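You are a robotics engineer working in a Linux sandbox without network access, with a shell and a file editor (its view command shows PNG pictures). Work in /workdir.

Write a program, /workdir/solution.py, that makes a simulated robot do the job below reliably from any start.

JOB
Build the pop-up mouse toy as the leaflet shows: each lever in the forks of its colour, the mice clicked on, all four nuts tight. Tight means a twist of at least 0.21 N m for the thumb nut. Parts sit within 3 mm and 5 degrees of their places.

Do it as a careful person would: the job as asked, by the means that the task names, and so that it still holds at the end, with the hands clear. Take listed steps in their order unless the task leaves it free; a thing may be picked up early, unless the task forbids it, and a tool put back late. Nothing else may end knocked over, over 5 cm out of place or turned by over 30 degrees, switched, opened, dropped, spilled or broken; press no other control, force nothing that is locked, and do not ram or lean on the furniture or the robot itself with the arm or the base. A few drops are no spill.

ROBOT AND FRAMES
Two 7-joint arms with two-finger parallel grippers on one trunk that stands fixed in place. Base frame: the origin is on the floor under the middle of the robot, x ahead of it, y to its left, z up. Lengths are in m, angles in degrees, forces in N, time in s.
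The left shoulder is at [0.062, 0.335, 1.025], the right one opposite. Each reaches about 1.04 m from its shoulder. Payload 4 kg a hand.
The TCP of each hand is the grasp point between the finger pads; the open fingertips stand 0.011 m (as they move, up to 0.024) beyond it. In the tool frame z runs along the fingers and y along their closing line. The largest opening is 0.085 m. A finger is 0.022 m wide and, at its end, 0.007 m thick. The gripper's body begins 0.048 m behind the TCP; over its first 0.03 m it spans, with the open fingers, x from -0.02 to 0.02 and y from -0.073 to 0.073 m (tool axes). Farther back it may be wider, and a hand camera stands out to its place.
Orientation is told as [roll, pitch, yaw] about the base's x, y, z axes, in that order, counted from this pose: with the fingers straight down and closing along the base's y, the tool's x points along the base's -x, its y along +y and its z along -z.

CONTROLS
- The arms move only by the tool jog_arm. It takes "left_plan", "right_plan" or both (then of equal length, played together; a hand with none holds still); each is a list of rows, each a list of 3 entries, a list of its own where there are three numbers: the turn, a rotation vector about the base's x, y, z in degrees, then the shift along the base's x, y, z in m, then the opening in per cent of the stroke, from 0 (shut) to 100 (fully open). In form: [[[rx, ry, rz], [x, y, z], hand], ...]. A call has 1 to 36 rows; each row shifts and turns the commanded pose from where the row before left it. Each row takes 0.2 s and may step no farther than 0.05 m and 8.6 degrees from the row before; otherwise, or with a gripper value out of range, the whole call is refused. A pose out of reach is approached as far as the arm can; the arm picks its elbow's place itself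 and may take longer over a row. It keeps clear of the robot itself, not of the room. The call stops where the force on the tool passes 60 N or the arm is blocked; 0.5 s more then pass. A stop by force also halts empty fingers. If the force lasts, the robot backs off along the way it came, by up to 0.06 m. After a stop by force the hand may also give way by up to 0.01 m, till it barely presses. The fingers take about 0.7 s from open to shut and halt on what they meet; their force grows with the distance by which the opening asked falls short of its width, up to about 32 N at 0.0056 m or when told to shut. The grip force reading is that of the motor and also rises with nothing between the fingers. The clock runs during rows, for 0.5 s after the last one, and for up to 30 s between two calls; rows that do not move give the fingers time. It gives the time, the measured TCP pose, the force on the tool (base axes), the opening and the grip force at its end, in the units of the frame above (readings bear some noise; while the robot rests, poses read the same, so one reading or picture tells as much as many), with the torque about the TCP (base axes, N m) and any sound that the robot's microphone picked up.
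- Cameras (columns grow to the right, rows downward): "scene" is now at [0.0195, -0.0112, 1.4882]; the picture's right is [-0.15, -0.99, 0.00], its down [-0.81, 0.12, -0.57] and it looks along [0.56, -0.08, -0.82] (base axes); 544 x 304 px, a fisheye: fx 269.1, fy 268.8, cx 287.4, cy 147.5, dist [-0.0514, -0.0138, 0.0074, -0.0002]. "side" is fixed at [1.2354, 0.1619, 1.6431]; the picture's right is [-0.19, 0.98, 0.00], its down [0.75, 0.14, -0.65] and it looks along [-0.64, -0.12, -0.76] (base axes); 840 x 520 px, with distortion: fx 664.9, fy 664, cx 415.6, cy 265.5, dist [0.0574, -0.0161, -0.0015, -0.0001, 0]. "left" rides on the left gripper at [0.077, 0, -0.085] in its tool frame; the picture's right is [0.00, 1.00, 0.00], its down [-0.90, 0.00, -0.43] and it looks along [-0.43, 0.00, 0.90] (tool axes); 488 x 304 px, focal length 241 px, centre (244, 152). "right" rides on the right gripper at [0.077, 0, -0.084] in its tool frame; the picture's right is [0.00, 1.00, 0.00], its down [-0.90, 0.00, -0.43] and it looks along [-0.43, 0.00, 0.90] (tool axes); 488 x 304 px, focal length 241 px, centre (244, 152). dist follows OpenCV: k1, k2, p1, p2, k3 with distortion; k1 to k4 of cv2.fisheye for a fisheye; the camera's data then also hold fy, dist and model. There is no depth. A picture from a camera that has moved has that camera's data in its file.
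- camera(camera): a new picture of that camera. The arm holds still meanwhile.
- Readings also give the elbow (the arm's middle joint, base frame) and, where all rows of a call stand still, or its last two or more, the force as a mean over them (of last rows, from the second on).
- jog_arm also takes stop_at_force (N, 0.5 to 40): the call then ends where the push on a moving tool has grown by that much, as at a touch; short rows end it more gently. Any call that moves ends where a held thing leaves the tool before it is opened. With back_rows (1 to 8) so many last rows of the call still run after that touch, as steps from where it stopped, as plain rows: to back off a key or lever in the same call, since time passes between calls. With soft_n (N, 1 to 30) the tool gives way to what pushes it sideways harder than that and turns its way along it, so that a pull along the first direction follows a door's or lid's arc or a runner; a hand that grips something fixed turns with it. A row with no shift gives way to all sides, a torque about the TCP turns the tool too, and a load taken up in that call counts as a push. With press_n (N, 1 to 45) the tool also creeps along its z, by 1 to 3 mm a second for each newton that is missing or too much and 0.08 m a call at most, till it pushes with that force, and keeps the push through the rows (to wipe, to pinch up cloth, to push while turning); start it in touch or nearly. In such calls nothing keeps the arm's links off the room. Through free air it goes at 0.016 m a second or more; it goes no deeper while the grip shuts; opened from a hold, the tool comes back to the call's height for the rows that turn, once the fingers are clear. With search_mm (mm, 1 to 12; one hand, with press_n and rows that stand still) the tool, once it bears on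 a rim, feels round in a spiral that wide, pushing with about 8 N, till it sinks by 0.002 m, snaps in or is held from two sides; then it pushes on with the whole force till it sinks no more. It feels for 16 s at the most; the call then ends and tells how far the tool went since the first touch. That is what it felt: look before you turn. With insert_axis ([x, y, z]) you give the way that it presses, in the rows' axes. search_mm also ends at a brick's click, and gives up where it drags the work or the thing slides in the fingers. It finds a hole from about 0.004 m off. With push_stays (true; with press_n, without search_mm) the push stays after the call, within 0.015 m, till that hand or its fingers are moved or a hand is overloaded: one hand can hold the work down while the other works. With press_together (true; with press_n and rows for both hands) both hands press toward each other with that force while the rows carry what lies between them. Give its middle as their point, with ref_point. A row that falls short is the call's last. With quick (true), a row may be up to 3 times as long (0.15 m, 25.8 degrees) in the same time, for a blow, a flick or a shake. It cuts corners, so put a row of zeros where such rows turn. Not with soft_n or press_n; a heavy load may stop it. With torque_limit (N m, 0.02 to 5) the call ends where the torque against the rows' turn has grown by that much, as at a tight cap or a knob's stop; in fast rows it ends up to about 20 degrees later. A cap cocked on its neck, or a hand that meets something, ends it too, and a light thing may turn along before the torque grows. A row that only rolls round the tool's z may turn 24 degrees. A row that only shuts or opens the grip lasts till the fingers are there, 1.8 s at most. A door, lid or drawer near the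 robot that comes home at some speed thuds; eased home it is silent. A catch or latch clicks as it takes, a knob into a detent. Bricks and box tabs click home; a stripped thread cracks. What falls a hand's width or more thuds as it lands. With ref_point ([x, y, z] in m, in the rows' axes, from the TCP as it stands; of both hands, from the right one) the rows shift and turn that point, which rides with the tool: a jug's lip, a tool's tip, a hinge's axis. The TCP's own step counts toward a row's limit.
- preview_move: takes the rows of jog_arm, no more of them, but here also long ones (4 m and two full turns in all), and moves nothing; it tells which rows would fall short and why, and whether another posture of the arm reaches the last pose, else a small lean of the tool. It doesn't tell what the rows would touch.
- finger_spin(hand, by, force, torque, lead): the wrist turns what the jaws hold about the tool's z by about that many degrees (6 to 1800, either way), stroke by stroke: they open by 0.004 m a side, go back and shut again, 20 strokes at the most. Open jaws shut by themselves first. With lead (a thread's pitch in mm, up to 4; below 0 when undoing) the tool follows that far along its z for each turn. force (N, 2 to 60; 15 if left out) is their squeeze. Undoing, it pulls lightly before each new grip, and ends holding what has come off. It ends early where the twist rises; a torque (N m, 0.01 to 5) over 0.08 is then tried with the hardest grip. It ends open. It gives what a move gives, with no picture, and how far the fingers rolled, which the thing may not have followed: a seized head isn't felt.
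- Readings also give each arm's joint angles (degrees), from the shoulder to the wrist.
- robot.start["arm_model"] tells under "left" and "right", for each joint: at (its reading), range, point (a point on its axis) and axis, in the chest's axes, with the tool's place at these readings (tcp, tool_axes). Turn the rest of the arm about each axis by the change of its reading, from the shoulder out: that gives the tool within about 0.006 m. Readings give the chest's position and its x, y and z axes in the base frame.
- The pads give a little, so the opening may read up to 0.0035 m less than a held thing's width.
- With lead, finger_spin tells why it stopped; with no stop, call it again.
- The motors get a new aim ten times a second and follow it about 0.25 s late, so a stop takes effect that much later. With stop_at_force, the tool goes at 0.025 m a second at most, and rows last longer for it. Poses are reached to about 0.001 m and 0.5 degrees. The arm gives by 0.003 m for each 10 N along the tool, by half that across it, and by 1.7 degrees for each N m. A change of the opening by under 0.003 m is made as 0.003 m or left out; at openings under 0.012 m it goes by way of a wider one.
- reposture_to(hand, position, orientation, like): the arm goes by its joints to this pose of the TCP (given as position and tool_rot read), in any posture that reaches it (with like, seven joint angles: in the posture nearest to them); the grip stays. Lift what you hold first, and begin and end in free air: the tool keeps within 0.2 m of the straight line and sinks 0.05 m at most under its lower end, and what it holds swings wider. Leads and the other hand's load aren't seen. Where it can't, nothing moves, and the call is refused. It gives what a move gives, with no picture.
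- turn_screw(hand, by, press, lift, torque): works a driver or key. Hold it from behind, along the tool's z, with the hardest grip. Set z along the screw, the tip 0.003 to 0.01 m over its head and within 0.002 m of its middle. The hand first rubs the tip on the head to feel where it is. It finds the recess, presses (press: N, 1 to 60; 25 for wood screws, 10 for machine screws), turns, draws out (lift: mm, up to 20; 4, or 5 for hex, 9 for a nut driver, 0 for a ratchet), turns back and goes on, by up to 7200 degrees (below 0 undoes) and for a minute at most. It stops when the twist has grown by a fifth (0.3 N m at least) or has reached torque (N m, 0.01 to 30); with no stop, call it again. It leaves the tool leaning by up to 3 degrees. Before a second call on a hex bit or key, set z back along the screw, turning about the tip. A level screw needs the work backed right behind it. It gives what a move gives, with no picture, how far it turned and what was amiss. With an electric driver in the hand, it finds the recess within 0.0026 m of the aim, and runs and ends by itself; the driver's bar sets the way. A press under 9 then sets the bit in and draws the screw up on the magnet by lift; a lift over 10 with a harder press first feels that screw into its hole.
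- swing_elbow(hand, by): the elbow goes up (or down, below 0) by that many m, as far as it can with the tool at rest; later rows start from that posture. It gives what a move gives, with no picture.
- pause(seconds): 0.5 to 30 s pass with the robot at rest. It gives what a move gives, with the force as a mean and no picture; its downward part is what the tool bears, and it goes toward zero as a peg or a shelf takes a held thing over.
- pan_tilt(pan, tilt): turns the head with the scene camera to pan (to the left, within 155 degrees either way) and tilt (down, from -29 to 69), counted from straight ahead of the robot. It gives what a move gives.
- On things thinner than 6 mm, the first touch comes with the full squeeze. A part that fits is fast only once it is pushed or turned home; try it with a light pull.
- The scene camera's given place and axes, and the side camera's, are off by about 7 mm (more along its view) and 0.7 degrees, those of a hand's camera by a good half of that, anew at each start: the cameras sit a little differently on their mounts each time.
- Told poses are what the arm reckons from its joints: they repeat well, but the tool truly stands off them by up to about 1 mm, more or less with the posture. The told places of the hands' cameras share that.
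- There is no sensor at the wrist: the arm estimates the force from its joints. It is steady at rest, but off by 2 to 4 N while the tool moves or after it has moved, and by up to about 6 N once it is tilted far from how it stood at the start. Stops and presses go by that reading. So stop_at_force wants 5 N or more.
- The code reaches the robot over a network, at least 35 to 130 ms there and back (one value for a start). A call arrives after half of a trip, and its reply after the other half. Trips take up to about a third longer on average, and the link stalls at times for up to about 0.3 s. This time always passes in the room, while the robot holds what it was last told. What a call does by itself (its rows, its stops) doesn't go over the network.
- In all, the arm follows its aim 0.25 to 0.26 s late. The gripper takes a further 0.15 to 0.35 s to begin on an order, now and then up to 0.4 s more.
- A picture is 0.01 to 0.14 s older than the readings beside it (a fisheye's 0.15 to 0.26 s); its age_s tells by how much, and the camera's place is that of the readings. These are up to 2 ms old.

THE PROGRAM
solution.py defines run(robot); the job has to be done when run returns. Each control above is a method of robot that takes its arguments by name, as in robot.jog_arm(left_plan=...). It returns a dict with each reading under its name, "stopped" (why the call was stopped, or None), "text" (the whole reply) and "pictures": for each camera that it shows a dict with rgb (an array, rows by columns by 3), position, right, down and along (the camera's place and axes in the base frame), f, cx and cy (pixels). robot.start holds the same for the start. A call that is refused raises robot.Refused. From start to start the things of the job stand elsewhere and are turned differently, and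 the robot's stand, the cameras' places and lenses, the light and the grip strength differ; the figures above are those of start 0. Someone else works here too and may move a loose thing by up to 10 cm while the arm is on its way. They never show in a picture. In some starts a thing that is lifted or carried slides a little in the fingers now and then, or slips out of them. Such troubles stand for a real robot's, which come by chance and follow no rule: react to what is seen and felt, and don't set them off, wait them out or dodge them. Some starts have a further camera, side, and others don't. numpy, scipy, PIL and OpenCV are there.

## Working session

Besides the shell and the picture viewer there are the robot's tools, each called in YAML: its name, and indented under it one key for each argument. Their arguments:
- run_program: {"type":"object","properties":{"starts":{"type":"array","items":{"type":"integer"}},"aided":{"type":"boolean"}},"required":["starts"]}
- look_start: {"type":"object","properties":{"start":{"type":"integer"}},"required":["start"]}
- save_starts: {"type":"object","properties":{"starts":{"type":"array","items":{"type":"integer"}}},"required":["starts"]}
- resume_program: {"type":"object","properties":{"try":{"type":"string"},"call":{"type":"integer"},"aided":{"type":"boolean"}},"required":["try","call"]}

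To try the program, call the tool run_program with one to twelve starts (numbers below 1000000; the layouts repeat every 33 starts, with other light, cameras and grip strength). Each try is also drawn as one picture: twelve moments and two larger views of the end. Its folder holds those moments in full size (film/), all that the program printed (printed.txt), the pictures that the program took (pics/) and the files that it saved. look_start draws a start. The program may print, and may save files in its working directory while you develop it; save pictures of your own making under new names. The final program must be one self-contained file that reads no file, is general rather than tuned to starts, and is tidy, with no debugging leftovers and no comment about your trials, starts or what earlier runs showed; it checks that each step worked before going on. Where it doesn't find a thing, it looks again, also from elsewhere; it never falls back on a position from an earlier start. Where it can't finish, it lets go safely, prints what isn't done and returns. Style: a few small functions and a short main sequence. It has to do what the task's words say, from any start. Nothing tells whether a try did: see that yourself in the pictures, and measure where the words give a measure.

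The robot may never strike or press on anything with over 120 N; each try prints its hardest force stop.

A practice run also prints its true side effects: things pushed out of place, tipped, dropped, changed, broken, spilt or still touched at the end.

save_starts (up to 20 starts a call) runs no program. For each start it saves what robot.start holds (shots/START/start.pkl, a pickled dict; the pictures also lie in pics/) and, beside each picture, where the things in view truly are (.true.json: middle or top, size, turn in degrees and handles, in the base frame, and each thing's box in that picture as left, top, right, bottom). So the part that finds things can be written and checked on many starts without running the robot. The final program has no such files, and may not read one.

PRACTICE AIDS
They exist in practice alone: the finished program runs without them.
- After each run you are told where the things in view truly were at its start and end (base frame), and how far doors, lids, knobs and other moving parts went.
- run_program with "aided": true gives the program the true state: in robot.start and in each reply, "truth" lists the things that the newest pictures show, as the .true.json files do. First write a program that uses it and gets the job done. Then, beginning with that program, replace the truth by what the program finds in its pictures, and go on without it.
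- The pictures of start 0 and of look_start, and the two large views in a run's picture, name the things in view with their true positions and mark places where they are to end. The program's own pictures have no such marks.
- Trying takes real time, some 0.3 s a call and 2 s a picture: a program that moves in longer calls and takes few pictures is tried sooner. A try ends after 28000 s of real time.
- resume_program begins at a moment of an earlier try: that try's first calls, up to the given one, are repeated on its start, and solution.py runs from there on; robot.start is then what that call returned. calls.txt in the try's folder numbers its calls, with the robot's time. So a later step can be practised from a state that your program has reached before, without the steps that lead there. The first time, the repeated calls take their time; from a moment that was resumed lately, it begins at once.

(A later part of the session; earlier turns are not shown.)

```bash
cd /workdir; cat src/f_bench.py
```

```text
# ---------------------------------------------------------------- the bench: what is where, and how to get at it
class Bench:
    def __init__(self, robot):
        self.arms = [Arm(robot, "left"), Arm(robot, "right")]
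        self.base, self.trays, self.leaflet = None, [], []
        self.loose, self.seated = [], {}
        self.clutter = cKDTree(np.zeros((1, 3)))
        self.slide = np.zeros(3)  # how far the base has yet to be drawn
        self.stuck = 0  # how often the next part was not to be had; each time the fingers make do with less room
        self.shunned = []  # tool poses at which something went wrong
        self.mirages = []  # places at which a close look found nothing
        self.losses = {}  # where a part of each kind last left the fingers
        self.viewpoints = cycle([mm(0, 0, 0), mm(-60, 50, 0), mm(-30, -50, 0), mm(-80, 0, 20)])

    @property
    def things(self):
        return [*self.leaflet, *self.trays, *filter(None, [self.base]), *self.seated.values(), *self.loose]

    @property
    def guises(self):
        """What the base may look like by now."""
        return (TOY,) if LID in self.seated else (BASE, TOY)

    def lacking(self, kind):
        return sum(seat.kind is kind for seat in SEATS) - sum(thing.kind is kind for thing in self.things)

    def screens(self, thing, *views):
        return screens([t for t in self.things if t is not thing], thing.shape, thing.pose, views)

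    def use(self, arm):
        for other in self.arms:
            if other is not arm:
                other.park()
        if arm.flipped:
            arm.straighten()

    def set_base(self, T):
        for thing in [*self.seated.values(), *(t for t in self.loose if t.fast)]:
            thing.pose = T @ inv(self.base.pose) @ thing.pose
        self.base = Thing(BASE, T)

    def suspicion(self, kind, places):
        """What speaks against a find at these places: other things lie there, or a close look was in vain."""
        cluttered = self.clutter.query(places * [1, 1, 0] + UP * (TABLE + 0.03), distance_upper_bound=0.015)[0] < 1
        in_vain = sum(norm((places - place)[..., :2], axis=-1) < 0.02 for place in self.mirages)
        return 0.1 * cluttered * (kind.shape.radius < 0.1) + 0.06 * in_vain

    def far_fetched(self, kind, places):
        """The same for a fallen part, which seldom gets far from where it was lost."""
        strayed = norm((places - self.losses.get(kind, places))[..., :2], axis=-1)
        return self.suspicion(kind, places) + np.clip(0.35 * (strayed - 0.12), 0, 0.1)

    def survey(self):
        """Looks over the whole table and finds all that is not yet built in; gives the best traces of what is missing."""
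        views, shift = [], next(self.viewpoints)
        for arm in self.arms:
            self.use(arm)
            views += arm.sweep(shift)
        top, before, doubtful = Map(views, self.suspicion), self.things, []
        self.loose = [t for t in self.loose if t.fast]

        def find(kind, count, known):
            earlier = [t.pose for t in before if t.kind is (BASE if kind is TOY else kind) and t not in known]
            return top.find(kind, count, known, [top.examine(kind, [T], known) for T in earlier])

        self.leaflet = find(LEAFLET, 1, []) or self.leaflet
        trays = find(RACK, 1, []) or self.trays[:1]
        self.trays = trays + (find(TRAY, 1, trays) or self.trays[1:])
        fitted = [t for t in self.seated.values() if t.kind is not BOARD]
        base, = next(filter(None, (find(kind, 1, self.leaflet + fitted) for kind in self.guises)), [self.base])  # a fallen board may hide it
        if not base or [tray.kind for tray in self.trays] != [RACK, TRAY]:
            self.trays = []
            raise Mishap("the base or a tray is not to be seen")
        self.set_base(base.pose)
        seat = next(seat for seat in SEATS if seat not in self.seated)
        before += [Thing(seat.kind, shifted(self.base.pose @ seat.pose, UP * k * seat.entry)) for k in (0, 0.7)]
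        for kind in PARTS:
            for thing in find(kind, self.lacking(kind), self.things):
                (self.loose if clear(thing) else doubtful).append(thing)
        rest = Map(views, self.far_fetched, self.things)
        for kind in PARTS:
            self.loose += rest.find(kind, self.lacking(kind), self.things, [t for t in doubtful if t.kind is kind])
        self.clutter = cKDTree(top.clutter(self.things))
        if any(t.kind is BOARD and not upset(t) for t in self.loose):  # then it hides none of the toy
            self.seated = {seat: part for seat, part in self.seated.items() if self.still_there(part, facing(views, part.middle))}
        return distinct([t for t in rest.examined if self.lacking(t.kind)], self.things, faint)[:3]

    def still_there(self, part, views):
        score, _ = shake(part.shape, part.pose, views, np.array([1, 1, 0.3, 0.3, 0.3, 0.5]), self.screens(part, *views))
        return score > (0.53 if part.kind is SPACER else 0.33)

    def floor(self, points):
        """The height of what lies under the points: the table, a tray, the base or the fitted board."""
        def over(slab):
            return (np.abs(moved(inv(slab.pose), points)[..., :2]) < slab.shape.hulls[0].max_bound[:2]).all(-1)

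        heights = [5 * over(tray) for tray in self.trays] + [14 * over(self.base)]
        if LID in self.seated:
            heights.append(78 * over(self.seated[LID]) * (points[..., 2] > TABLE + 0.07))
        return TABLE + np.max(heights, 0) * MM

    def relief(self, load):
        """Tells at what heights a load clears the things near given points, even the loose ones that someone has moved."""
        def cells(points):
            return tuple(((points[:, :2] + 1) / (5 * MM)).astype(int).T)

        def spread(clouds, reach):
            tops = np.full((500, 400), TABLE)
            for points in clouds:
                np.maximum.at(tops, cells(points), points[:, 2])
            return cv2.dilate(tops, cv2.getStructuringElement(cv2.MORPH_ELLIPSE, (reach // 5 * 2 + 1,) * 2))

        every, loose = ([t.cloud for t in things if t is not load] for things in (self.things, self.loose))
        heights = np.maximum(spread(every + [self.clutter.data], 25) + 0.015 + load.shape.radius / 5, spread(loose, 110) + 0.005)
        unseen = 0.07 if any(map(self.lacking, PARTS)) else 0.03
        return lambda points: heights[cells(points)].clip(TABLE + unseen, Arm.OVERHEAD)

    def obstacles(self, *without):
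        """Points on the things, and under those that overhang, since the hand comes from above."""
        things = [t for t in self.things if t not in without]
        eaves = [moved(t.pose, t.shape.point[t.shape.sharp][::2]) for t in things if t.kind in (BOARD, *LEVERS)]
        points = np.vstack([t.cloud for t in things] + [edge - UP * z * MM for edge in eaves for z in range(8, 80, 8)])
        return cKDTree(points[points[:, 2] > TABLE])

    def clearance(self, T, opening, obstacles):
        """How far the hand at this pose stays from the table and the obstacles."""
        solid = hand_solid(round(opening))
        corners = moved(T, solid.corners)
        points = moved(inv(T), obstacles.data[obstacles.query_ball_point(moved(T, (0, 0, -0.07)), 0.15)])
        close = points[(np.abs(points[:, 1]) < 0.085) & (points[:, 2] < 0.035)]
        return min((corners[:, 2] - self.floor(corners)).min() + 2 * MM, solid.distance(close).min(initial=0.02))

    def risk(self, T, opening, obstacles):
        """The cost of the hand's nearness to things at this pose."""
        room = self.clearance(T, opening, obstacles)
        if room < (1.5 - 0.8 * min(self.stuck, 5)) * MM:
            return np.inf
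        shunned = sum(norm((T - S)[:3, 3]) < 0.015 and norm(turn_between(T, S)) < 25 for S in self.shunned)
        near_clutter = self.clutter.query(moved(T, hand_solid(opening).corners))[0].min() < 0.008
        return max(6 - room / MM, 0) ** 2 / 8 + 2 * shunned + 2 * near_clutter

    def lookout(self, place):
        """An arm and a pose for a close look at a place, from outside the toy if that is easy."""
        inward, obstacles = heading(self.base.middle - place), self.obstacles()
        poses = [(hand(np.r_[place[:2], Arm.OVERHEAD + 0.02], inward + turn, lean), abs(turn) / 45) for turn in range(-180, 180, 30) for lean in (0, 25)]
        costs = np.array([[arm.effort(T, 0) + self.risk(T, 85, obstacles) + cost for T, cost in poses] for arm in self.arms])
        arm, k = np.unravel_index(costs.argmin(), costs.shape)
        return (self.arms[arm], poses[k][0]) if costs.min() < np.inf else (None, None)

    def site(self):
        """Points over the ground that the toy needs, on its way and at its end."""
        ground = moved(self.base.pose, box(np.linspace(-105, 69, 19), np.linspace(-120, 120, 25), [0]))
        return cKDTree(np.vstack([ground + k * self.slide for k in (0, 0.5, 1)])[:, :2])

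    def outside(self, points):
        """How far the points lie outside the ground that the trays span."""
        sides = ConvexHull(np.vstack([moved(t.pose, t.shape.corners)[:, :2] for t in self.trays])).equations
        return (points[..., :2] @ sides[:, :2].T + sides[:, 2]).max(-1)

    def stops(self, part, attitudes):
        """Free poses in which a part can be set down for a while."""
        spots = box(range(340, 1020, 4), range(-700, 700, 4), [0])
        points = self.obstacles(part).data
        busy = cKDTree(points[points[:, 2] > TABLE + 8 * MM, :2])
        room = np.min([busy.query(spots[:, :2], distance_upper_bound=0.05)[0].clip(0, 0.05), self.site().query(spots[:, :2])[0] - 0.02,
                       0.02 - self.outside(spots)], 0)
        free, poses = spots[room > 0.015], []
        for T in (part.kind.resting(turn @ A, np.zeros(3)) for A in attitudes for turn in circle(30)):
            cells = (free[:, None, :2] + moved(T, part.shape.cloud[::len(part.shape.cloud) // 40])[:, :2] - spots[0, :2]) / (4 * MM)
            least = sample(room.reshape(170, 350).astype(np.float32), cells[..., ::-1]).min(1)
            merit = np.where(least > 0.012, least.clip(0, 0.035) - 0.05 * free[:, 0], -np.inf)
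            for _ in range(12):
                if np.isfinite(merit.max(initial=-np.inf)):
                    spot = free[merit.argmax()]
                    merit[norm(free - spot, axis=1) < 0.05] = -np.inf
                    poses.append(shifted(T, spot + UP * self.floor(spot)))
        return poses

    def plan(self, part, goals=None, lean=60, direct=False):
        """The first move of the cheapest chain that takes a part to one of the goals, or else upright to any free spot."""
        if goals and upset(part):
            return self.plan(part)._replace(final=False)
        kind, obstacles = part.kind, self.obstacles(part)
        starts, upright, lying = stances(part), [], []
        if tumbled(part):
            rolls = [a for a in (roll_of(part) - 45, roll_of(part) + 45) if abs(wrap(a)) < abs(roll_of(part)) - 20]
            upright = [shifted(T, UP * 7 * MM) for T in self.stops(part, [pose(x=a) for a in rolls])]
        elif kind is BOARD:
            rack = self.trays[1].pose @ pose(mm(75, 0, 21))
            racks = [rack] if goals else [rack, rack @ pose(mm(48, 0, 0), y=45) @ pose(mm(-48, 0, 0))]  # let go aslant, it tips flat
            upright = [T @ turn for T in racks for turn in circle(180)]
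        elif not direct:
            upright = self.stops(part, [pose()])
            attitudes = [pose(y=180), pose(y=85)] if part.tilt > 145 else [aim for aim, _ in starts]
            lying = self.stops(part, attitudes) if part.tilt > 45 and kind not in LEVERS else []
        stops, ends = (upright + lying, goals) if goals else (lying, upright)
        nodes = np.array([aim for aim, _ in starts] + stops + ends)
        first, last = len(starts), len(starts) + len(stops)
        tools, rough = nodes[:, None] @ kind.tools, np.array([hold.rough for hold in kind.holds])
        cost = np.array([arm.effort(tools) for arm in self.arms]) + rough
        cost[:, angle(tools[..., :3, 2], -UP) > np.where(np.arange(len(nodes)) < last, 56, lean)[:, None]] = np.inf
        cost[:, last:, rough > 0] += np.inf if goals else 0
        cost[:, :first] += [norm((tools[:first] - arm.aim)[..., :3, :], axis=(-1, -2)) / 3 for arm in self.arms]
        cost[:, :first] += np.array([norm(turn_between(aim, part.pose)) / 20 * (kind in LEVERS) for aim, _ in starts])[:, None]
        cost += sum(2 * norm((nodes - T)[:, None, :3, 3], axis=-1) for T in (part.pose, goals[0] if goals else part.pose))
        checked = set()
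        while True:
            chain = cheapest_chain(cost, first, last)
            if not chain and direct:
                raise Mishap(f"no way to grip the {kind.name}")
            if not chain:
                return self.shove(part, obstacles)
            fresh = {(node, hold) for _, start, end, hold in chain for node in (start, end)} - checked
            if not fresh:
                arm, start, end, hold = chain[0]
                return Move(self.arms[arm], kind.holds[hold].width, tools[start, hold], starts[start][1], nodes[end], tools[end, hold], end >= last)
            for node, hold in fresh:
                cost[:, node, hold] += self.risk(tools[node, hold], kind.holds[hold].width + 6, obstacles)
            checked |= fresh

    def in_the_open(self, part, obstacles):
        """Whether some hand has room to grip a part."""
        tools = stances(part)[0][0] @ part.kind.tools
        easy = (np.min([arm.effort(tools) for arm in self.arms], 0) < 8) & (angle(tools[:, :3, 2], -UP) < 50)
        return any(self.risk(tools[k], part.kind.holds[k].width + 6, obstacles) < 1 for k in np.flatnonzero(easy))

    def shove(self, part, obstacles):
        """A push with the shut fingers that takes a hemmed-in part into the open."""
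        def room(shift):
            return walls.query((cloud + shift)[:, :2])[0].min()

        def trouble(push):
            cramped = sum(max(0.005 - room(k * push), 0) for k in (0.25, 0.5, 0.75)) + max(0.016 - room(push), 0)
            return norm(push) / 6 + cramped + max(self.outside(part.middle + push), 0) / 6

        cloud = part.cloud
        bottom, top = cloud[:, 2].min(), cloud[:, 2].max()
        walls = cKDTree(obstacles.data[obstacles.data[:, 2] > bottom + 4 * MM, :2])
        pushes = [moved(turn, mm(length, 0, 0)) for turn in circle(15) for length in (12, 18, 26, 36, 50, 65, 85)]
        for push in sorted(pushes, key=trouble):
            way, target = unit(push), shifted(part.pose, push)
            if min(room(k * push) for k in np.linspace(0.3, 1, 8)) < min(room(0), 2 * MM) or not self.in_the_open(Thing(part.kind, target), obstacles):
                continue
            behind = part.middle - way * (((part.middle - cloud) @ way).max() + 0.011)
            for z, lean, side in product(np.arange(bottom + 3 * MM, top - 5 * MM, 2 * MM)[:12], (0, 15, -15, 30, -30, 45, -45), (90, -90)):
                start = hand(np.r_[behind[:2], z], heading(way) + side, lean) @ pose(mm(0, 0, -fingertip(0)))
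                path = np.linspace(start, shifted(start, push + 0.004 * way), 5)
                if all(self.risk(T, 0, obstacles) < 2 + self.stuck for T in path):
                    arm = min(self.arms, key=lambda arm: arm.effort(path, 0.05).max())
                    if arm.effort(path, 0.05).max() < 7:
                        return Move(arm, 0, start, part.pose, target, path[-1], False)
        self.stuck += 1
        raise Mishap(f"no way to move the {part.kind.name}")


Move = namedtuple("Move", "arm width pick held target put final")


def cheapest_chain(cost, first, last, toll=5.0):
    """Moves (arm, from, to, hold) from a node before first to one from last on; cost is by arm, node and hold."""
    togo = np.where(np.arange(cost.shape[1]) < last, np.inf, 0)
    for _ in range(4):
        put = cost + togo[:, None]
        pick = cost + put.min(1)[:, None]
        togo[first:last] = pick[:, first:last].min((0, 2)) + toll
    chain, node = [], pick[:, :first].min((0, 2)).argmin()
    while node < last and np.isfinite(pick[:, node].min()):
        arm, hold = np.unravel_index(pick[:, node].argmin(), pick[:, node].shape)
        chain.append((arm, node, put[arm, :, hold].argmin(), hold))
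        node = chain[-1][2]
    return chain


def roll_of(part):
    return np.degrees(np.arctan2(part.pose[2, 1], part.pose[2, 2]))


def tumbled(part):
    """Whether it is a lever on its side or back, which has to be tipped over its edge."""
    return part.kind in LEVERS and abs(roll_of(part)) > 70


def upset(part):
    """Whether a part has to be laid out properly before it can be fitted."""
    steep = part.tilt > {MOUSE: 30, BOARD: 30, NUT: 60}.get(part.kind, 180)
    return steep or tumbled(part) or part.kind is BOARD and part.middle[2] > TABLE + 0.04


def stances(part):
    """Pairs of poses: one to aim a grip at, and the one that the part has once the fingers have shut."""
    T, kind = part.pose, part.kind
    if kind in LEVERS:
        roll = (roll_of(part) + 45) % 90 - 45 if tumbled(part) else roll_of(part)
        return [(P, P) for P in (T @ pose(x=-np.clip(roll, -most, most)) for most in ((0, 10, 20, 30) if abs(roll) > 3 else (3,)))]
    if kind is MOUSE and part.tilt > 30:
        waist = pose(moved(T, mm(0, 0, 5.5)), z=heading(T[:3, 2]), y=part.tilt)  # set down 25 degrees short of upright, it rights itself
        return [(waist @ pose(y=-25) @ pose(mm(0, 0, -10)), waist @ pose(mm(0, 0, -5.5)))]
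    if kind is NUT and part.tilt > 145:
        return [(T @ turn, T @ turn) for turn in circle(45, start=22.5)]  # gripped so, it comes to stand on two lobes
    if kind in (SPACER, NUT) and part.tilt > 45:
        ends = [pose(T[:3, 3], z=heading(end), y=angle(end, UP)) for end in (T[:3, 2], -T[:3, 2])[:1 + (kind is SPACER)]]
        return [(P @ pose(mm(0, 0, 9), y=-5) @ pose(mm(0, 0, -9)), P) for P in ends]
    return [(T, T)]
```

```bash
cd /workdir; cat src/g_job.py
```

```text
# ---------------------------------------------------------------- looking closely
def levelled(T):
    return pose(T[:3, 3], z=heading(T[:3, 0]))


def see_base(bench, view):
    """Finds the base anew in a close view."""
    guess = levelled(bench.base.pose)
    guess[2, 3] = TABLE
    guesses = [turned(guess, UP * turn, view.tool[:3, 3]) for turn in (0, -2.5, 2.5)]
    for kind in bench.guises:
        others = [t for t in bench.screens(bench.base, view) if kind is BASE or t.kind is not BOARD]
        seen = settle(kind, guesses, [view], others, play=2, lift=0.4)
        if likely(seen):
            return bench.set_base(seen.pose)
    raise Mishap("the base has moved")


def see_stud(bench, arm, seat, view):
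    """Places the base by the tip of one stud, since the board has play on them."""
    guess = bench.base.pose @ pose(seat.pose[:3, 3] * [1, 1, 0])
    seen = fit(STUD_TIP, guess, [view], (0.7, 0.7, 0.02, 0.02, 0.02, 0.02), [arm.held], (2, 1.5, 1.2))
    bench.set_base(shifted(bench.base.pose, (seen - guess)[:3, 3]))


def see_loose(bench, part, view):
    """A part as a close view shows it, set flat on its floor if it is near that."""
    kind, others = part.kind, bench.screens(part, view)
    floor, bottom = bench.floor(part.middle), part.cloud[:, 2].min()
    ground = np.r_[part.middle[:2], floor if bottom < floor + 7 * MM else bottom]
    guess = levelled(part.pose) if kind is SPACER and part.tilt < 25 else part.pose
    guesses = [[guess]] + [[kind.resting(T, ground) for T in turns] for turns in POSTURES.get(kind, ())]
    seen = max((settle(kind, poses, [view], others, lift=1) for poses in guesses),
               key=lambda thing: thing.score - (kind is MOUSE) * thing.tilt / 1800 - 4 * max(norm(thing.middle - part.middle) - 0.008, 0))
    level = seen.tilt < 9 and kind not in LEVERS
    flat = kind.resting(levelled(seen.pose) if level else seen.pose, np.r_[seen.middle[:2], bench.floor(seen.middle)])
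    drop, sight = (moved(flat, kind.shape.middle) - seen.middle)[2], seen.middle - view.eye
    if drop < -5 * MM:
        return seen
    flat = fit(kind.shape, shifted(flat, sight * [1, 1, 0] * drop / sight[2]), [view], (3, 3, 0.1, 0.3, 0.3, 5), others, (2, 1.5, 1.2))
    return Thing(kind, flat, seen.score)


def see_fitted(bench, part, seat, view):
    """A part on its seat: quite home, unless a higher or crooked pose fits the view clearly better."""
    see_base(bench, view)
    kind, home, others = part.kind, nearest(seat_poses(bench, seat), part.pose), bench.screens(part, view)
    snug = settle(kind, [home], [view], others, play=0.8, lift=0.05, tilt=1.5 if kind is MOUSE else 0.3)
    guesses = [shifted(home, UP * k * seat.entry) for k in (0, 0.5, 1)]
    proud = settle(kind, guesses, [view], others, play=1.2, lift=1.5, tilt=4 if kind in LEVERS else 1)
    return snug if snug.score > proud.score - 0.05 else proud


def see_part(bench, part, view):
    seat = seat_of(bench, part)
    seen = see_fitted(bench, part, seat, view) if seat else see_loose(bench, part, view)
    if not likely(seen):
        part.fast = False
        bench.mirages += [] if seat else [part.middle]
        raise Mishap(f"the {part.kind.name} is not where it was")
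    part.pose = seen.pose


def see_around(bench, part, view):
    """Places what lies beside a part by the same view, since the grip depends on the gaps between them."""
    for thing in bench.trays + bench.loose:
        if thing is not part and thing.distance(part.cloud).min() < 0.025 and not seat_of(bench, thing):
            seen = settle(thing.kind, [thing.pose], [view], bench.screens(thing, view), lift=1, tilt=0.2)
            if seen.score > 0.62 and thing.distance(seen.cloud).max() < 0.008:
                thing.pose = seen.pose


def see_held(arm, view):
    """Measures how the part sits in the fingers: as it was gripped, unless another pose fits the view clearly better."""
    def seen(T, pitch):
        T = fit(part.shape, T, [view], (1, 0.5, 1, pitch / 2, pitch, 4 if part.kind is MOUSE else 0.7), about=about, axes=tool[:3, :3])
        return Thing(part.kind, T, likeness(part.shape, T, [view])[0])

    part, tool = arm.held, arm.tool
    about = moved(tool, mm(0, 0, 18))
    spins = (0, -10, 10, -20, 20, -30, 30) if part.kind is MOUSE else (0,)
    starts = [shifted(turned(part.pose @ pose(z=spin), tool[:3, 1] * pitch, about), -UP * sag * MM)
              for sag, pitch, spin in product((0, 3, 6), (0, -6, 6), spins)]
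    kept, slid = seen(part.pose, 0.4), max((seen(T, 1.5) for T in starts), key=lambda thing: thing.score)
    doubt = 0.03 + 3 * norm(slid.middle - kept.middle)
    held = kept if kept.score > slid.score - doubt else slid
    if held.score < {NUT: 0.47, MOUSE: 0.27}.get(part.kind, 0.38):  # a mouse loses its colours in the hand's shadow
        raise Mishap(f"the {part.kind.name} sits askew in the fingers")
    part.pose, arm.hold = held.pose, inv(held.pose) @ tool


def see_mounted(bench, part, seat, view):
    """Measures how a part lies in the play of its seat."""
    local = inv(bench.base.pose) @ part.pose
    guess = bench.base.pose @ pose(np.r_[local[:2, 3], seat.pose[2, 3]], z=heading(local[:3, 0]))
    part.pose = fit(part.shape, guess, [view], (1, 1, 0.02, 0.02, 0.02, 2), bench.screens(part, view), (2, 1.5, 1.2), axes=guess[:3, :3])


def seek(bench, trace):
    """Looks from close by whether a faint trace is a missing part."""
    arm, T = bench.lookout(trace.middle)
    if arm and bench.lacking(trace.kind):
        bench.use(arm)
        arm.travel(T)
        bench.loose += distinct([see_loose(bench, trace, arm.look())], bench.things, clear)


# ---------------------------------------------------------------- taking and setting down
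def perch(bench, arm, T):
    """A pose over T from which the open hand can look without touching anything."""
    obstacles = bench.obstacles()
    for height in np.arange(0.05, 0.15, 0.01):
        P = arm.raised(T, height)
        if bench.clearance(P, 85, obstacles) > 0.012 - 1e-6 or height > 0.135:
            return P


def elbow_room(bench, part, T, width):
    """The opening with which the fingers pass a part and keep off its neighbours."""
    obstacles = bench.obstacles(part)
    room = min(bench.clearance(T, width + 6, obstacles), 3 * MM) - 0.3 * MM
    openings = range(width + 6, width + (7 if part is bench.base else 15), 2)
    return max(opening for opening in openings if bench.clearance(T, opening, obstacles) > room)


def approach(bench, part, *wishes):
    """Looks at a part from over the place of the grip, until the planned move holds good."""
    move = bench.plan(part, *wishes)
    for looks in range(4):
        arm, aimed = move.arm, move.pick
        bench.use(arm)
        arm.opening = 85
        bench.shunned.append(aimed)
        arm.travel(perch(bench, arm, aimed))
        bench.shunned.pop()
        if looks < 3:
            view = arm.look()
            if view.bare(part.cloud, bench.screens(part, view)).mean() > 0.3:
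                see_part(bench, part, view)
            see_around(bench, part, view)
            move = bench.plan(part, *wishes)
        if move.arm is arm and norm((move.pick - aimed)[:3, 3]) < 0.025 and norm(turn_between(aimed, move.pick)) < 35:
            return move


def descend(bench, arm, part, T, opening):
    """Brings the fingers down beside a part."""
    bench.shunned.append(T)
    arm.opening = opening
    arm.move(arm.raised(T, max((arm.aim - T)[2, 3], 0.03)), rest=3)
    arm.move(shifted(T, 0.025 * unit(UP - T[2, 1] * T[:3, 1])), step=0.02)
    if arm.move(T, step=0.004, stop_at_force=7):
        if arm.over(T) > 3 * MM:
            raise Mishap(f"the fingers met something beside the {part.kind.name}")
        arm.rise(1.5 * MM)


def grip(bench, arm, part, T, width):
    arm.width = width
    descend(bench, arm, part, T, elbow_room(bench, part, T, width))
    arm.set_opening(0)
    if not -5 < arm.gap - width < 3.5:
        raise Mishap(f"the fingers missed the {part.kind.name}")
    bench.shunned.pop()


def nudge(bench, arm, part, move):
    descend(bench, arm, part, move.pick, 0)
    arm.move(move.put, step=0.003, stop_at_force=7)
    arm.move(shifted(arm.aim, 3 * MM * unit((move.pick - move.put)[:3, 3])))
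    arm.rise(0.035)
    part.pose = move.target


def carry(bench, arm, T):
    """Carries the held part low over the table, so that it does not bounce away if it slips out."""
    arm.travel(T, bench.relief(arm.held))
    if arm.gap < arm.width - 6:
        raise Mishap(f"the {arm.held.kind.name} slipped out")


def let_go(bench, arm):
    part, arm.held = arm.held, None
    arm.set_opening(elbow_room(bench, part, arm.tool, arm.width))
    back = arm.aim @ pose(mm(0, 0, -12))
    arm.follow([[back], [arm.raised(back, 0.023)]], step=0.012, rest=1)


def set_down(bench, arm, target, T):
    """Sets the held part on a free spot, with the tool near T."""
    part = arm.held
    drop = arm.points(T, arm.width + 4)[:, 2].min() - bench.floor(target[:3, 3]) - 0.3 * MM
    carry(bench, arm, arm.raised(T, 0.03 - min(drop, 0)))
    if arm.move(shifted(T, -UP * drop), step=0.003, stop_at_force=6):
        arm.rise(1 * MM)
    let_go(bench, arm)
    if angle(target[:3, 2], UP) < 20:
        part.pose = target


def fetch(bench, part, *wishes):
    """Takes a part with a hold that suits a goal; first frees it, or changes the hold on the table, if need be."""
    for _ in range(7):
        move = approach(bench, part, *wishes)
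        arm = move.arm
        if not move.width:
            nudge(bench, arm, part, move)
            continue
        grip(bench, arm, part, move.pick, move.width)
        arm.held, arm.hold, arm.origin, arm.clicked = part, inv(move.held) @ move.pick, move.pick, False
        if move.final:
            return move
        set_down(bench, arm, move.target, move.put)
    raise Mishap(f"the {part.kind.name} does not come right")


def put_aside(bench, part):
    move = fetch(bench, part)
    set_down(bench, move.arm, move.target, move.put)
    if part.tilt > 20 or part.kind is BOARD:
        raise Mishap(f"the {part.kind.name} has been tipped over and is to be found anew")


# ---------------------------------------------------------------- the steps of the leaflet
TORQUE = 0.36  # N m, for the nuts
FEELERS = [moved(turn, mm(r, 0, 0)) for r, step in ((0, 360), (1.1, 60), (2.1, 30), (3.1, 30)) for turn in circle(step)]


def nearest(poses, T):
    return min(poses, key=lambda P: norm(P - T))


def seat_poses(bench, seat):
    place = bench.seated[seat.on].pose @ inv(seat.on.pose) if seat.on in bench.seated else bench.base.pose
    return [place @ seat.pose @ turn for turn in seat.turns]


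def misfit(bench, part, seat):
    """How far a part is from its seat: across and up (m), and turned (degrees)."""
    off = inv(nearest(seat_poses(bench, seat), part.pose)) @ part.pose
    lean = angle(off[:3, 2], UP)
    return norm(off[:2, 3]), off[2, 3], min(lean, 180 - lean) if seat.kind in (SPACER, NUT) else norm(turn_between(np.eye(4), off))


def seat_of(bench, part):
    """The free seat on which a part is already, if not yet home."""
    for seat in SEATS:
        if seat.kind is part.kind and seat not in bench.seated and part.tilt < 25:
            across, up, _ = misfit(bench, part, seat)
            if across < (0.015 if part.fast else 0.006) and -0.007 < up < seat.entry + 0.004:
                return seat


def make_room(bench):
    """Clears the toy's ground, and draws the base near enough for the hands to stand upright over its studs."""
    def reached(shift):
        def easy(seat, arms):
            tools = np.array([shifted(T, shift + UP * seat.entry) for T in seat_poses(bench, seat)])[:, None] @ seat.kind.tools
            tools = tools[angle(tools[..., :3, 2], -UP) < 3]
            return min(arm.effort(tools, 0.035).min() for arm in arms) < 1.8
        return all(easy(seat, bench.arms) for seat in STEPS[4]) and easy(LID, bench.arms[1:])

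    if bench.stuck % 4 == 3:
        bench.stuck, bench.slide = bench.stuck + 1, mm(40, 0, 0)
        draw_base(bench)
        raise Mishap("the toy has been pushed back to show what lies under its paddles")
    shifts = [mm(-x, 0, 0) for x in (0, *range(10, 190, 5))]
    bench.slide = next((shift for shift in shifts if reached(shift + mm(8, 0, 0) * shift.any())), shifts[-1])
    for part in sorted(bench.loose, key=lambda part: -part.middle[2]):
        near = bench.site().query(part.cloud[:, :2])[0].min() < (0.004 if part.kind in LEVERS else 0.018)
        behind = moved(inv(bench.base.pose), part.middle)[0] > 0.07 and bench.slide[0] < -0.02
        if near and not behind and part.kind is not BOARD and not seat_of(bench, part):
            put_aside(bench, part)
    if bench.slide.any():
        draw_base(bench)


def draw_base(bench):
    move = bench.plan(bench.base, [bench.base.pose], direct=True)
    arm, hold = move.arm, inv(bench.base.pose) @ move.pick
    bench.use(arm)
    arm.opening = 85
    arm.travel(arm.aloft(move.pick))
    see_base(bench, arm.look())
    grip(bench, arm, bench.base, bench.base.pose @ hold, move.width)
    arm.move(shifted(arm.aim, bench.slide), step=0.008, rest=1, loaded=True)
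    arm.move(arm.tool, rest=1, loaded=True)
    bench.set_base(levelled(arm.tool @ inv(hold)))
    arm.set_opening(move.width + 6)
    arm.move(arm.aloft(arm.aim), step=0.02)
    arm.set_opening(85)
    see_base(bench, arm.look())
    bench.slide = np.zeros(3)


def line_up(bench, arm, seat, target):
    """Brings the held part over its seat by sight; gives the tool's pose for the seated part."""
    carry(bench, arm, arm.aloft(shifted(target @ arm.hold, UP * seat.hover)))
    for _ in range(3):
        view = arm.look()
        see_held(arm, view)
        see_base(bench, view)
        if seat.on:
            see_mounted(bench, bench.seated[seat.on], seat.on, view)
        if seat.kind is NUT:
            see_stud(bench, arm, seat, view)
        T = nearest(seat_poses(bench, seat), target) @ arm.hold
        hover = shifted(T, UP * seat.hover)
        if norm((hover - arm.tool)[:3, 3]) < 0.012:
            break
        if arm.move(hover, step=0.02, rest=1):
            raise Mishap(f"the {seat.name} was lost over its seat")
    return T


def lower(arm, seat, T):
    """Lowers the held part into its seat; where it catches at the mouth, feels round for the way in."""
    def deep(k):
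        """The heights felt at the mouth show how much lower the part hangs than it seemed."""
        return heights[k] < seat.bite + min(sorted([seat.entry] * 2 + list(heights.values()))[-2] - seat.entry, 2.5 * MM)

    heights = {}
    for _ in FEELERS:
        k = next(filter(deep, heights), len(heights))
        above = shifted(T, FEELERS[k] + UP * (seat.entry + 4.5 * MM))
        arm.move(above, step=0.01, rest=1)
        if norm((arm.tool - above)[:3, 3]) > 3 * MM:
            raise Mishap(f"the arm cannot hold the {seat.name} over its seat")
        arm.move(shifted(T, FEELERS[k] + UP * max(seat.entry - 0.02, -2 * MM)), step=0.0015, stop_at_force=6)
        if arm.gap < arm.width - 6:
            raise Mishap(f"the {seat.name} slipped out")
        heights[k] = arm.over(T)
        if deep(k):
            return shifted(T, FEELERS[k])
    raise Mishap(f"the {seat.name} does not go in")


def slide_home(bench, arm, seat, T):
    """Slides a part down its seat; where it sticks, a little aside and harder."""
    for force, offset, turn in zip(range(7, 22), FEELERS, cycle((0, 0.3, -0.3, 0))):
        if arm.over(T) > 2 * MM:
            aside = shifted(turned(T, UP * turn, T[:3, 3]), 0.7 * offset)
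            arm.move(shifted(aside, UP * (arm.over(T) + MM)))
            arm.move(shifted(aside, -UP * MM), step=0.003, stop_at_force=force)
    arm.move(arm.tool, loaded=True)
    if arm.over(T) > 6.5 * MM:
        raise Mishap(f"the {seat.name} does not go home")
    let_go(bench, arm)


def click_home(bench, arm, seat, T):
    """Pushes a mouse on until it clicks; what the grip cannot push, the shut fingertips do."""
    part, arm.origin = arm.held, None
    arm.move(shifted(T, UP * arm.over(T)), step=0.002, rest=1)
    if not part.fast:
        arm.press(T, 35, 3 * MM)
    nose = moved(T @ inv(arm.hold), mm(0, 0, 27.5))
    let_go(bench, arm)
    if not part.fast and not arm.clicked:
        T = shifted(T, nose - moved(T, mm(0, 0, fingertip(0))))
        arm.set_opening(0)
        arm.move(shifted(T, UP * 0.012), step=0.01, rest=1)
        arm.press(T, 47, 4 * MM)
        part.fast = abs(arm.over(T)) < 2.5 * MM
        arm.rise(3 * MM)
        arm.set_opening(30)
        arm.rise(0.01)
    part.fast |= arm.clicked


def screw_home(bench, arm, seat, T):
    """Spins a nut down until it is tight on the board; one that jams higher up is first undone. The strokes may drag the base."""
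    def spin(by, **limit):
        stopped = arm.call("finger_spin", hand=arm.side, by=by, lead=1.25 if by > 0 else -1.25, **limit)
        arm.aim = arm.tool
        return stopped or ""

    part, start, arm.origin = arm.held, arm.tool, None
    jammed, free_runs = part.fast, 0
    for _ in range(7):
        if jammed:
            spin(-540)
        stopped = spin(1800, torque=TORQUE)
        free_runs += not stopped
        jammed = "torque" in stopped and free_runs < 2 and min(arm.over(T), arm.over(start) + 9 * MM) > 4.5 * MM
        if stopped and not jammed:
            break
        if arm.over(T) < 2 * MM:
            arm.rise(2 * MM - arm.over(T))
    part.fast, arm.held = "torque" in stopped and not jammed, None
    bench.set_base(shifted(bench.base.pose, (arm.tool - start)[:3, 3] * [1, 1, 0]))
    arm.set_opening(arm.width + 12)
    arm.rise(0.035)


def inspect(bench, arm, part, seat):
    """Looks at a part that was just fitted; tells whether it sits as it should."""
    part.pose = nearest(seat_poses(bench, seat), part.pose)
    arm.opening = 85
    arm.move(perch(bench, arm, shifted(arm.aim, -UP * 0.035)), rest=3)
    see_part(bench, part, arm.look())
    across, up, turn = misfit(bench, part, seat)
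    return max(across, up) < 3 * MM and turn < 3.5 and (part.fast or part.kind not in (MOUSE, NUT))


def build(bench, seat, finish):
    """Brings a part of the right kind to a seat and fits it there."""
    parts = [part for part in bench.loose if part.kind is seat.kind]
    if not parts:
        bench.stuck += 1
        raise Mishap(f"no {seat.kind.name} is to be seen")
    part = min(parts, key=lambda part: norm(part.middle - moved(bench.base.pose, seat.pose[:3, 3])))
    if upset(part):
        put_aside(bench, part)
    for _ in range(3):
        goals = seat_poses(bench, seat)
        mending = part.kind in (MOUSE, SPACER, NUT) and seat_of(bench, part) is seat
        if mending:
            part.pose = shifted(levelled(part.pose), UP * max(-misfit(bench, part, seat)[1], 0))
        move = fetch(bench, part, [nearest(goals, part.pose)] if mending else goals, seat.lean, mending)
        arm, T = move.arm, move.put
        if mending:
            arm.origin = None
        else:
            bench.shunned.append(T)
            T = lower(arm, seat, line_up(bench, arm, seat, move.target))
            bench.shunned.pop()
        finish(bench, arm, seat, T)
        if inspect(bench, arm, part, seat):
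            bench.loose.remove(part)
            bench.seated[seat], bench.stuck = part, 0
            return
    raise Mishap(f"the {seat.name} does not sit right")


def assemble(bench):
    make_room(bench)
    for step, finish in zip(STEPS, (slide_home, click_home, slide_home, slide_home, screw_home)):
        for seat in step:
            if seat not in bench.seated:
                build(bench, seat, finish)


def clear_hands(bench):
    """Puts back what a hand still carries, and takes both hands home."""
    for arm in sorted(bench.arms, key=lambda arm: -norm(arm.aim - arm.home)):
        origin, arm.origin = arm.origin, None
        if arm.held and origin is not None and arm.gap > arm.width - 6:
            with suppress(Mishap):
                set_down(bench, arm, origin @ inv(arm.hold), origin)
        if arm.held:
            bench.losses[arm.held.kind], arm.held = arm.held.middle, None
        arm.set_opening(max(arm.opening, arm.gap + 6))
        arm.straighten()


def run(robot):
    bench, setbacks = Bench(robot), Counter()
    while len(bench.seated) < len(SEATS) and setbacks[len(bench.seated)] < 10:
        try:
            clear_hands(bench)
            for trace in bench.survey():
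                seek(bench, trace)
            assemble(bench)
        except (Mishap, robot.Refused, ValueError) as trouble:
            setbacks[len(bench.seated)] += 1
            print(f"Looking over the table again: {trouble}.")
    clear_hands(bench)
    undone = [seat.name for seat in SEATS if seat not in bench.seated]
    print("Not fitted: " + ", ".join(undone) if undone else "The toy is built.")
```

```bash
cd /workdir; cat dev/r2.py; echo ------; cat dev/rec.py; echo -----; cat dev/build.sh; echo; ls dev; free -m; cat runs/031_start215/printed.txt
```

```text
from rec import *
cv2.setNumThreads(1)
r=Run(sys.argv[1])
for call in map(int,sys.argv[2:]):
  t0=time.process_time(); b=Bench(R) if call<50 else restore(r.states[call][0]); V=sweep_views(r,call)
  b.arms[0].sweep=lambda s:V; b.arms[1].sweep=lambda s:[]; b.use=lambda a:0; b.survey()
  print(call,f'{time.process_time()-t0:.0f}s',report(b,alltruth(r,call)),flush=True)
  for p in b.loose:
    if tumbled(p):
        print(six(p.pose),roll_of(p)); t0=time.time(); m=b.plan(p); print(m.arm.side,m.width,six(m.pick),six(m.put),six(m.target),time.time()-t0)
------
from lib import *
import lib
KINDS={k.name:k for k in [BASE,*LEVERS,MOUSE,SPACER,BOARD,NUT,RACK,TRAY,LEAFLET]}
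SEAT={s.name:s for s in SEATS}
class R: start=pickle.load(open('/workdir/shots/0/start.pkl','rb'))
def rundir(r): return glob.glob(f'/workdir/runs/{r}')[0] if '_' in r else glob.glob(f'/workdir/runs/{int(r):03d}_*')[0]
def restore(st):
    b=Bench(R)
    for n,T,seat in st['things']:
        t=Thing(KINDS[n],T)
        if t.kind is LEAFLET: b.leaflet.append(t)
        elif t.kind in(RACK,TRAY): b.trays.append(t)
        elif t.kind is BASE: b.base=t
        elif seat: b.seated[SEAT[seat]]=t
        else: b.loose.append(t)
    for a,(fix,gains,aim,opening,_) in zip(b.arms,st['arms']): a.fix,a.gains,a.aim,a.opening=fix,gains,aim,opening
    for t in b.seated.values(): t.fast=t.kind in(MOUSE,NUT)
    b.slide=st['slide']; b.clutter=cKDTree(np.zeros((1,3))); return b
class Run:
    def __init__(s,r):
        s.dir=rundir(r); s.rec,s.states=pickle.load(open(s.dir+'/rec.pkl','rb'))
        s.pics={e[1]:e for e in s.rec if e[0]=='pic'}; s.looks={e[1]:e for e in s.rec if e[0]=='look'}
    def picture(s,call):
        fs=sorted(glob.glob(f'{s.dir}/pics/*.png'),key=lambda f:int(os.path.basename(f).split('_')[0]))[-len(s.pics):]; f=fs[sorted(s.pics).index(call)]; return dict(s.pics[call][2],rgb=cv2.imread(f)[...,::-1].copy())
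    def look(s,call):
        _,_,side,tool,gap,snap,held,hold=s.looks[call]; b=restore(snap); arm=b.arms[side=='right']
        rot=Rotation.from_matrix((tool@pose(y=180))[:3,:3]).as_euler('xyz',degrees=True)
        arm.reading={f'{side}_position':tool[:3,3],f'{side}_tool_rot':rot,f'{side}_finger_gap':gap/1000}
        if held is not None: arm.held,arm.hold=b.things[held],hold
        return b,arm,arm.view(s.picture(call),tool)
    def truth(s,call): return s.pics[call][3] or []
def main():
    # rec.py out run call... : overlays of the things as believed before each look
    r=Run(sys.argv[2]); ims=[]
    for c in map(int,sys.argv[3:]):
        b,arm,v=r.look(c); z=float(os.environ.get('Z',1.3))
        I=cv2.resize(v.rgb[...,::-1].astype(np.uint8),None,fx=z,fy=z,interpolation=cv2.INTER_CUBIC)
        if not os.environ.get('RAW'):
          for t in b.things:
            if t.kind in(RACK,TRAY,LEAFLET): continue
            P,n=v.outline(t.shape,t.pose,b.screens(t,v)); q=v.project(P); way,w=v.nearest_edges(q,n,1.5) if len(q) else (np.zeros(0),np.zeros(0))
            for p,o in zip((q+.5)*z,(abs(way)<.8)&(w>.3)): cv2.circle(I,(int(p[0]),int(p[1])),0,(0,255,0) if o else (255,0,255),-1)
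        cv2.putText(I,str(c),(3,14),0,.5,(0,0,255),1); ims.append(I)
    n=int(os.environ.get('C',2))
    while len(ims)%n and len(ims)>1: ims.append(np.zeros_like(ims[0]))
    cv2.imwrite(sys.argv[1],np.vstack([np.hstack(ims[i:i+n]) for i in range(0,len(ims),n)]))
def sweep_views(r,end):
    """The 18 views of the survey that ended at or before call `end`."""
    calls=[c for c in sorted(r.pics) if c<=end and c not in r.looks][-18:]; V=[]
    vs=[e for e in r.rec if e[0]=='view']
    for c in calls:
        p=r.picture(c); e=[e for e in vs if e[1]>=c and np.allclose(e[7],p['position'])][0]
        V.append(View(p,e[5],e[6],e[3],round(e[4])))
    return V
def offline_survey(r,call,before=None):
    b=restore(r.states[before or call][0]); V=sweep_views(r,call)
    b.arms[0].sweep=lambda s:V; b.arms[1].sweep=lambda s:[]; b.use=lambda a:0
    b.survey(); return b,V
def alltruth(r,call):
    T={}
    for c in [c for c in sorted(r.pics) if c<=call][-18:]:
        for t in r.truth(c): T[t['name'],tuple(t['centre'])]=t
    return list(T.values())
def report(b,tr):
    o=[]
    for th in b.loose:
        t,d=tmatch(th.kind,th.middle,tr)
        o.append(f"{th.kind.name[:3]} {th.score:.2f}"+('?' if not t else (f" !{d*1000:.0f}mm" if d>.004 else '')+(f" !z{(th.middle[2]-t['centre'][2])*1000:.0f}" if abs(th.middle[2]-t['centre'][2])>.004 else '')+(f" !t{th.tilt:.0f}/{t['tilt']}" if abs(th.tilt-t['tilt'])>6 else f" t{th.tilt:.0f}"*int(th.tilt>10))))
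    return '; '.join(o)
if __name__=='__main__': main()
-----
#!/bin/bash
# build.sh [final | RUNDIR CALL] [extra.py]
cd /workdir; cat src/[a-z]_*.py > solution.py
if [ "$1" != final ]; then
  cat dev/hooks.py >> solution.py
  if [ -n "$2" ]; then python -c "
import pickle,base64,sys
rec,sts=pickle.load(open('$1/rec.pkl','rb')); lk={e[1]:e for e in rec if e[0]=='look'}
st=(*sts[$2],None) if $2 in sts else (lk[$2][5],None,(lk[$2][2],lk[$2][3],lk[$2][4],lk[$2][6],lk[$2][7]))
print('RESUME=',base64.b64encode(pickle.dumps(st)))" >> solution.py; else echo 'RESUME=None' >> solution.py; fi
  [ -n "$3" ] && cat $3 >> solution.py
fi
python -m py_compile solution.py && wc -l solution.py

b1.py
b2.py
ba.py
base.py
bias.py
bias2.py
build.sh
c1.py
c2.py
cal2.npy
cal2b.npy
chaos.py
crop.py
ed.py
ev.py
exp.py
fin.py
fing.py
fingE.npy
fingW.npy
hooks.py
lg.sh
lib.py
m1.py
m2.py
mc.py
measure.py
mont.py
n1.py
n2.py
n3.py
n4.py
n5.py
n6.py
n7.py
n8.py
nc.py
ncol.py
nf.py
nh.py
nl.py
old_geom.py
ortho.py
ov.py
p1.py
pf.py
plot.py
q1.py
q2.py
q3.py
q4.py
q5.py
q6.py
q7.py
q8.py
q9.py
quick.py
r1.py
r2.py
r3.py
r4.py
rec.py
refine.py
s1.py
s2.py
s3.py
s4.py
s5.py
s6.py
s7.py
sh.sh
sl.py
surv.py
syn.py
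syn0.py
syn1.py
syn2.py
syn3.py
syn4.py
tab.py
up.py
v1.py
world018_start138.pkl
world018_start139.pkl
world019_start152.pkl
world019_start162.pkl
world021_start141.pkl
world021_start142.pkl
world021_start143.pkl
world021_start144.pkl
world021_start154.pkl
world021_start155.pkl
world023_start145.pkl
world023_start146.pkl
world023_start147.pkl
world100.pkl
world101.pkl
world104.pkl
world107.pkl
world110.pkl
world119.pkl
world122.pkl
world123.pkl
world125.pkl
world128.pkl
world129.pkl
world131.pkl
worldx.pkl
               total        used        free      shared  buff/cache   available
Mem:            3987         375        3631          13         208        3612
Swap:              0           0           0
```

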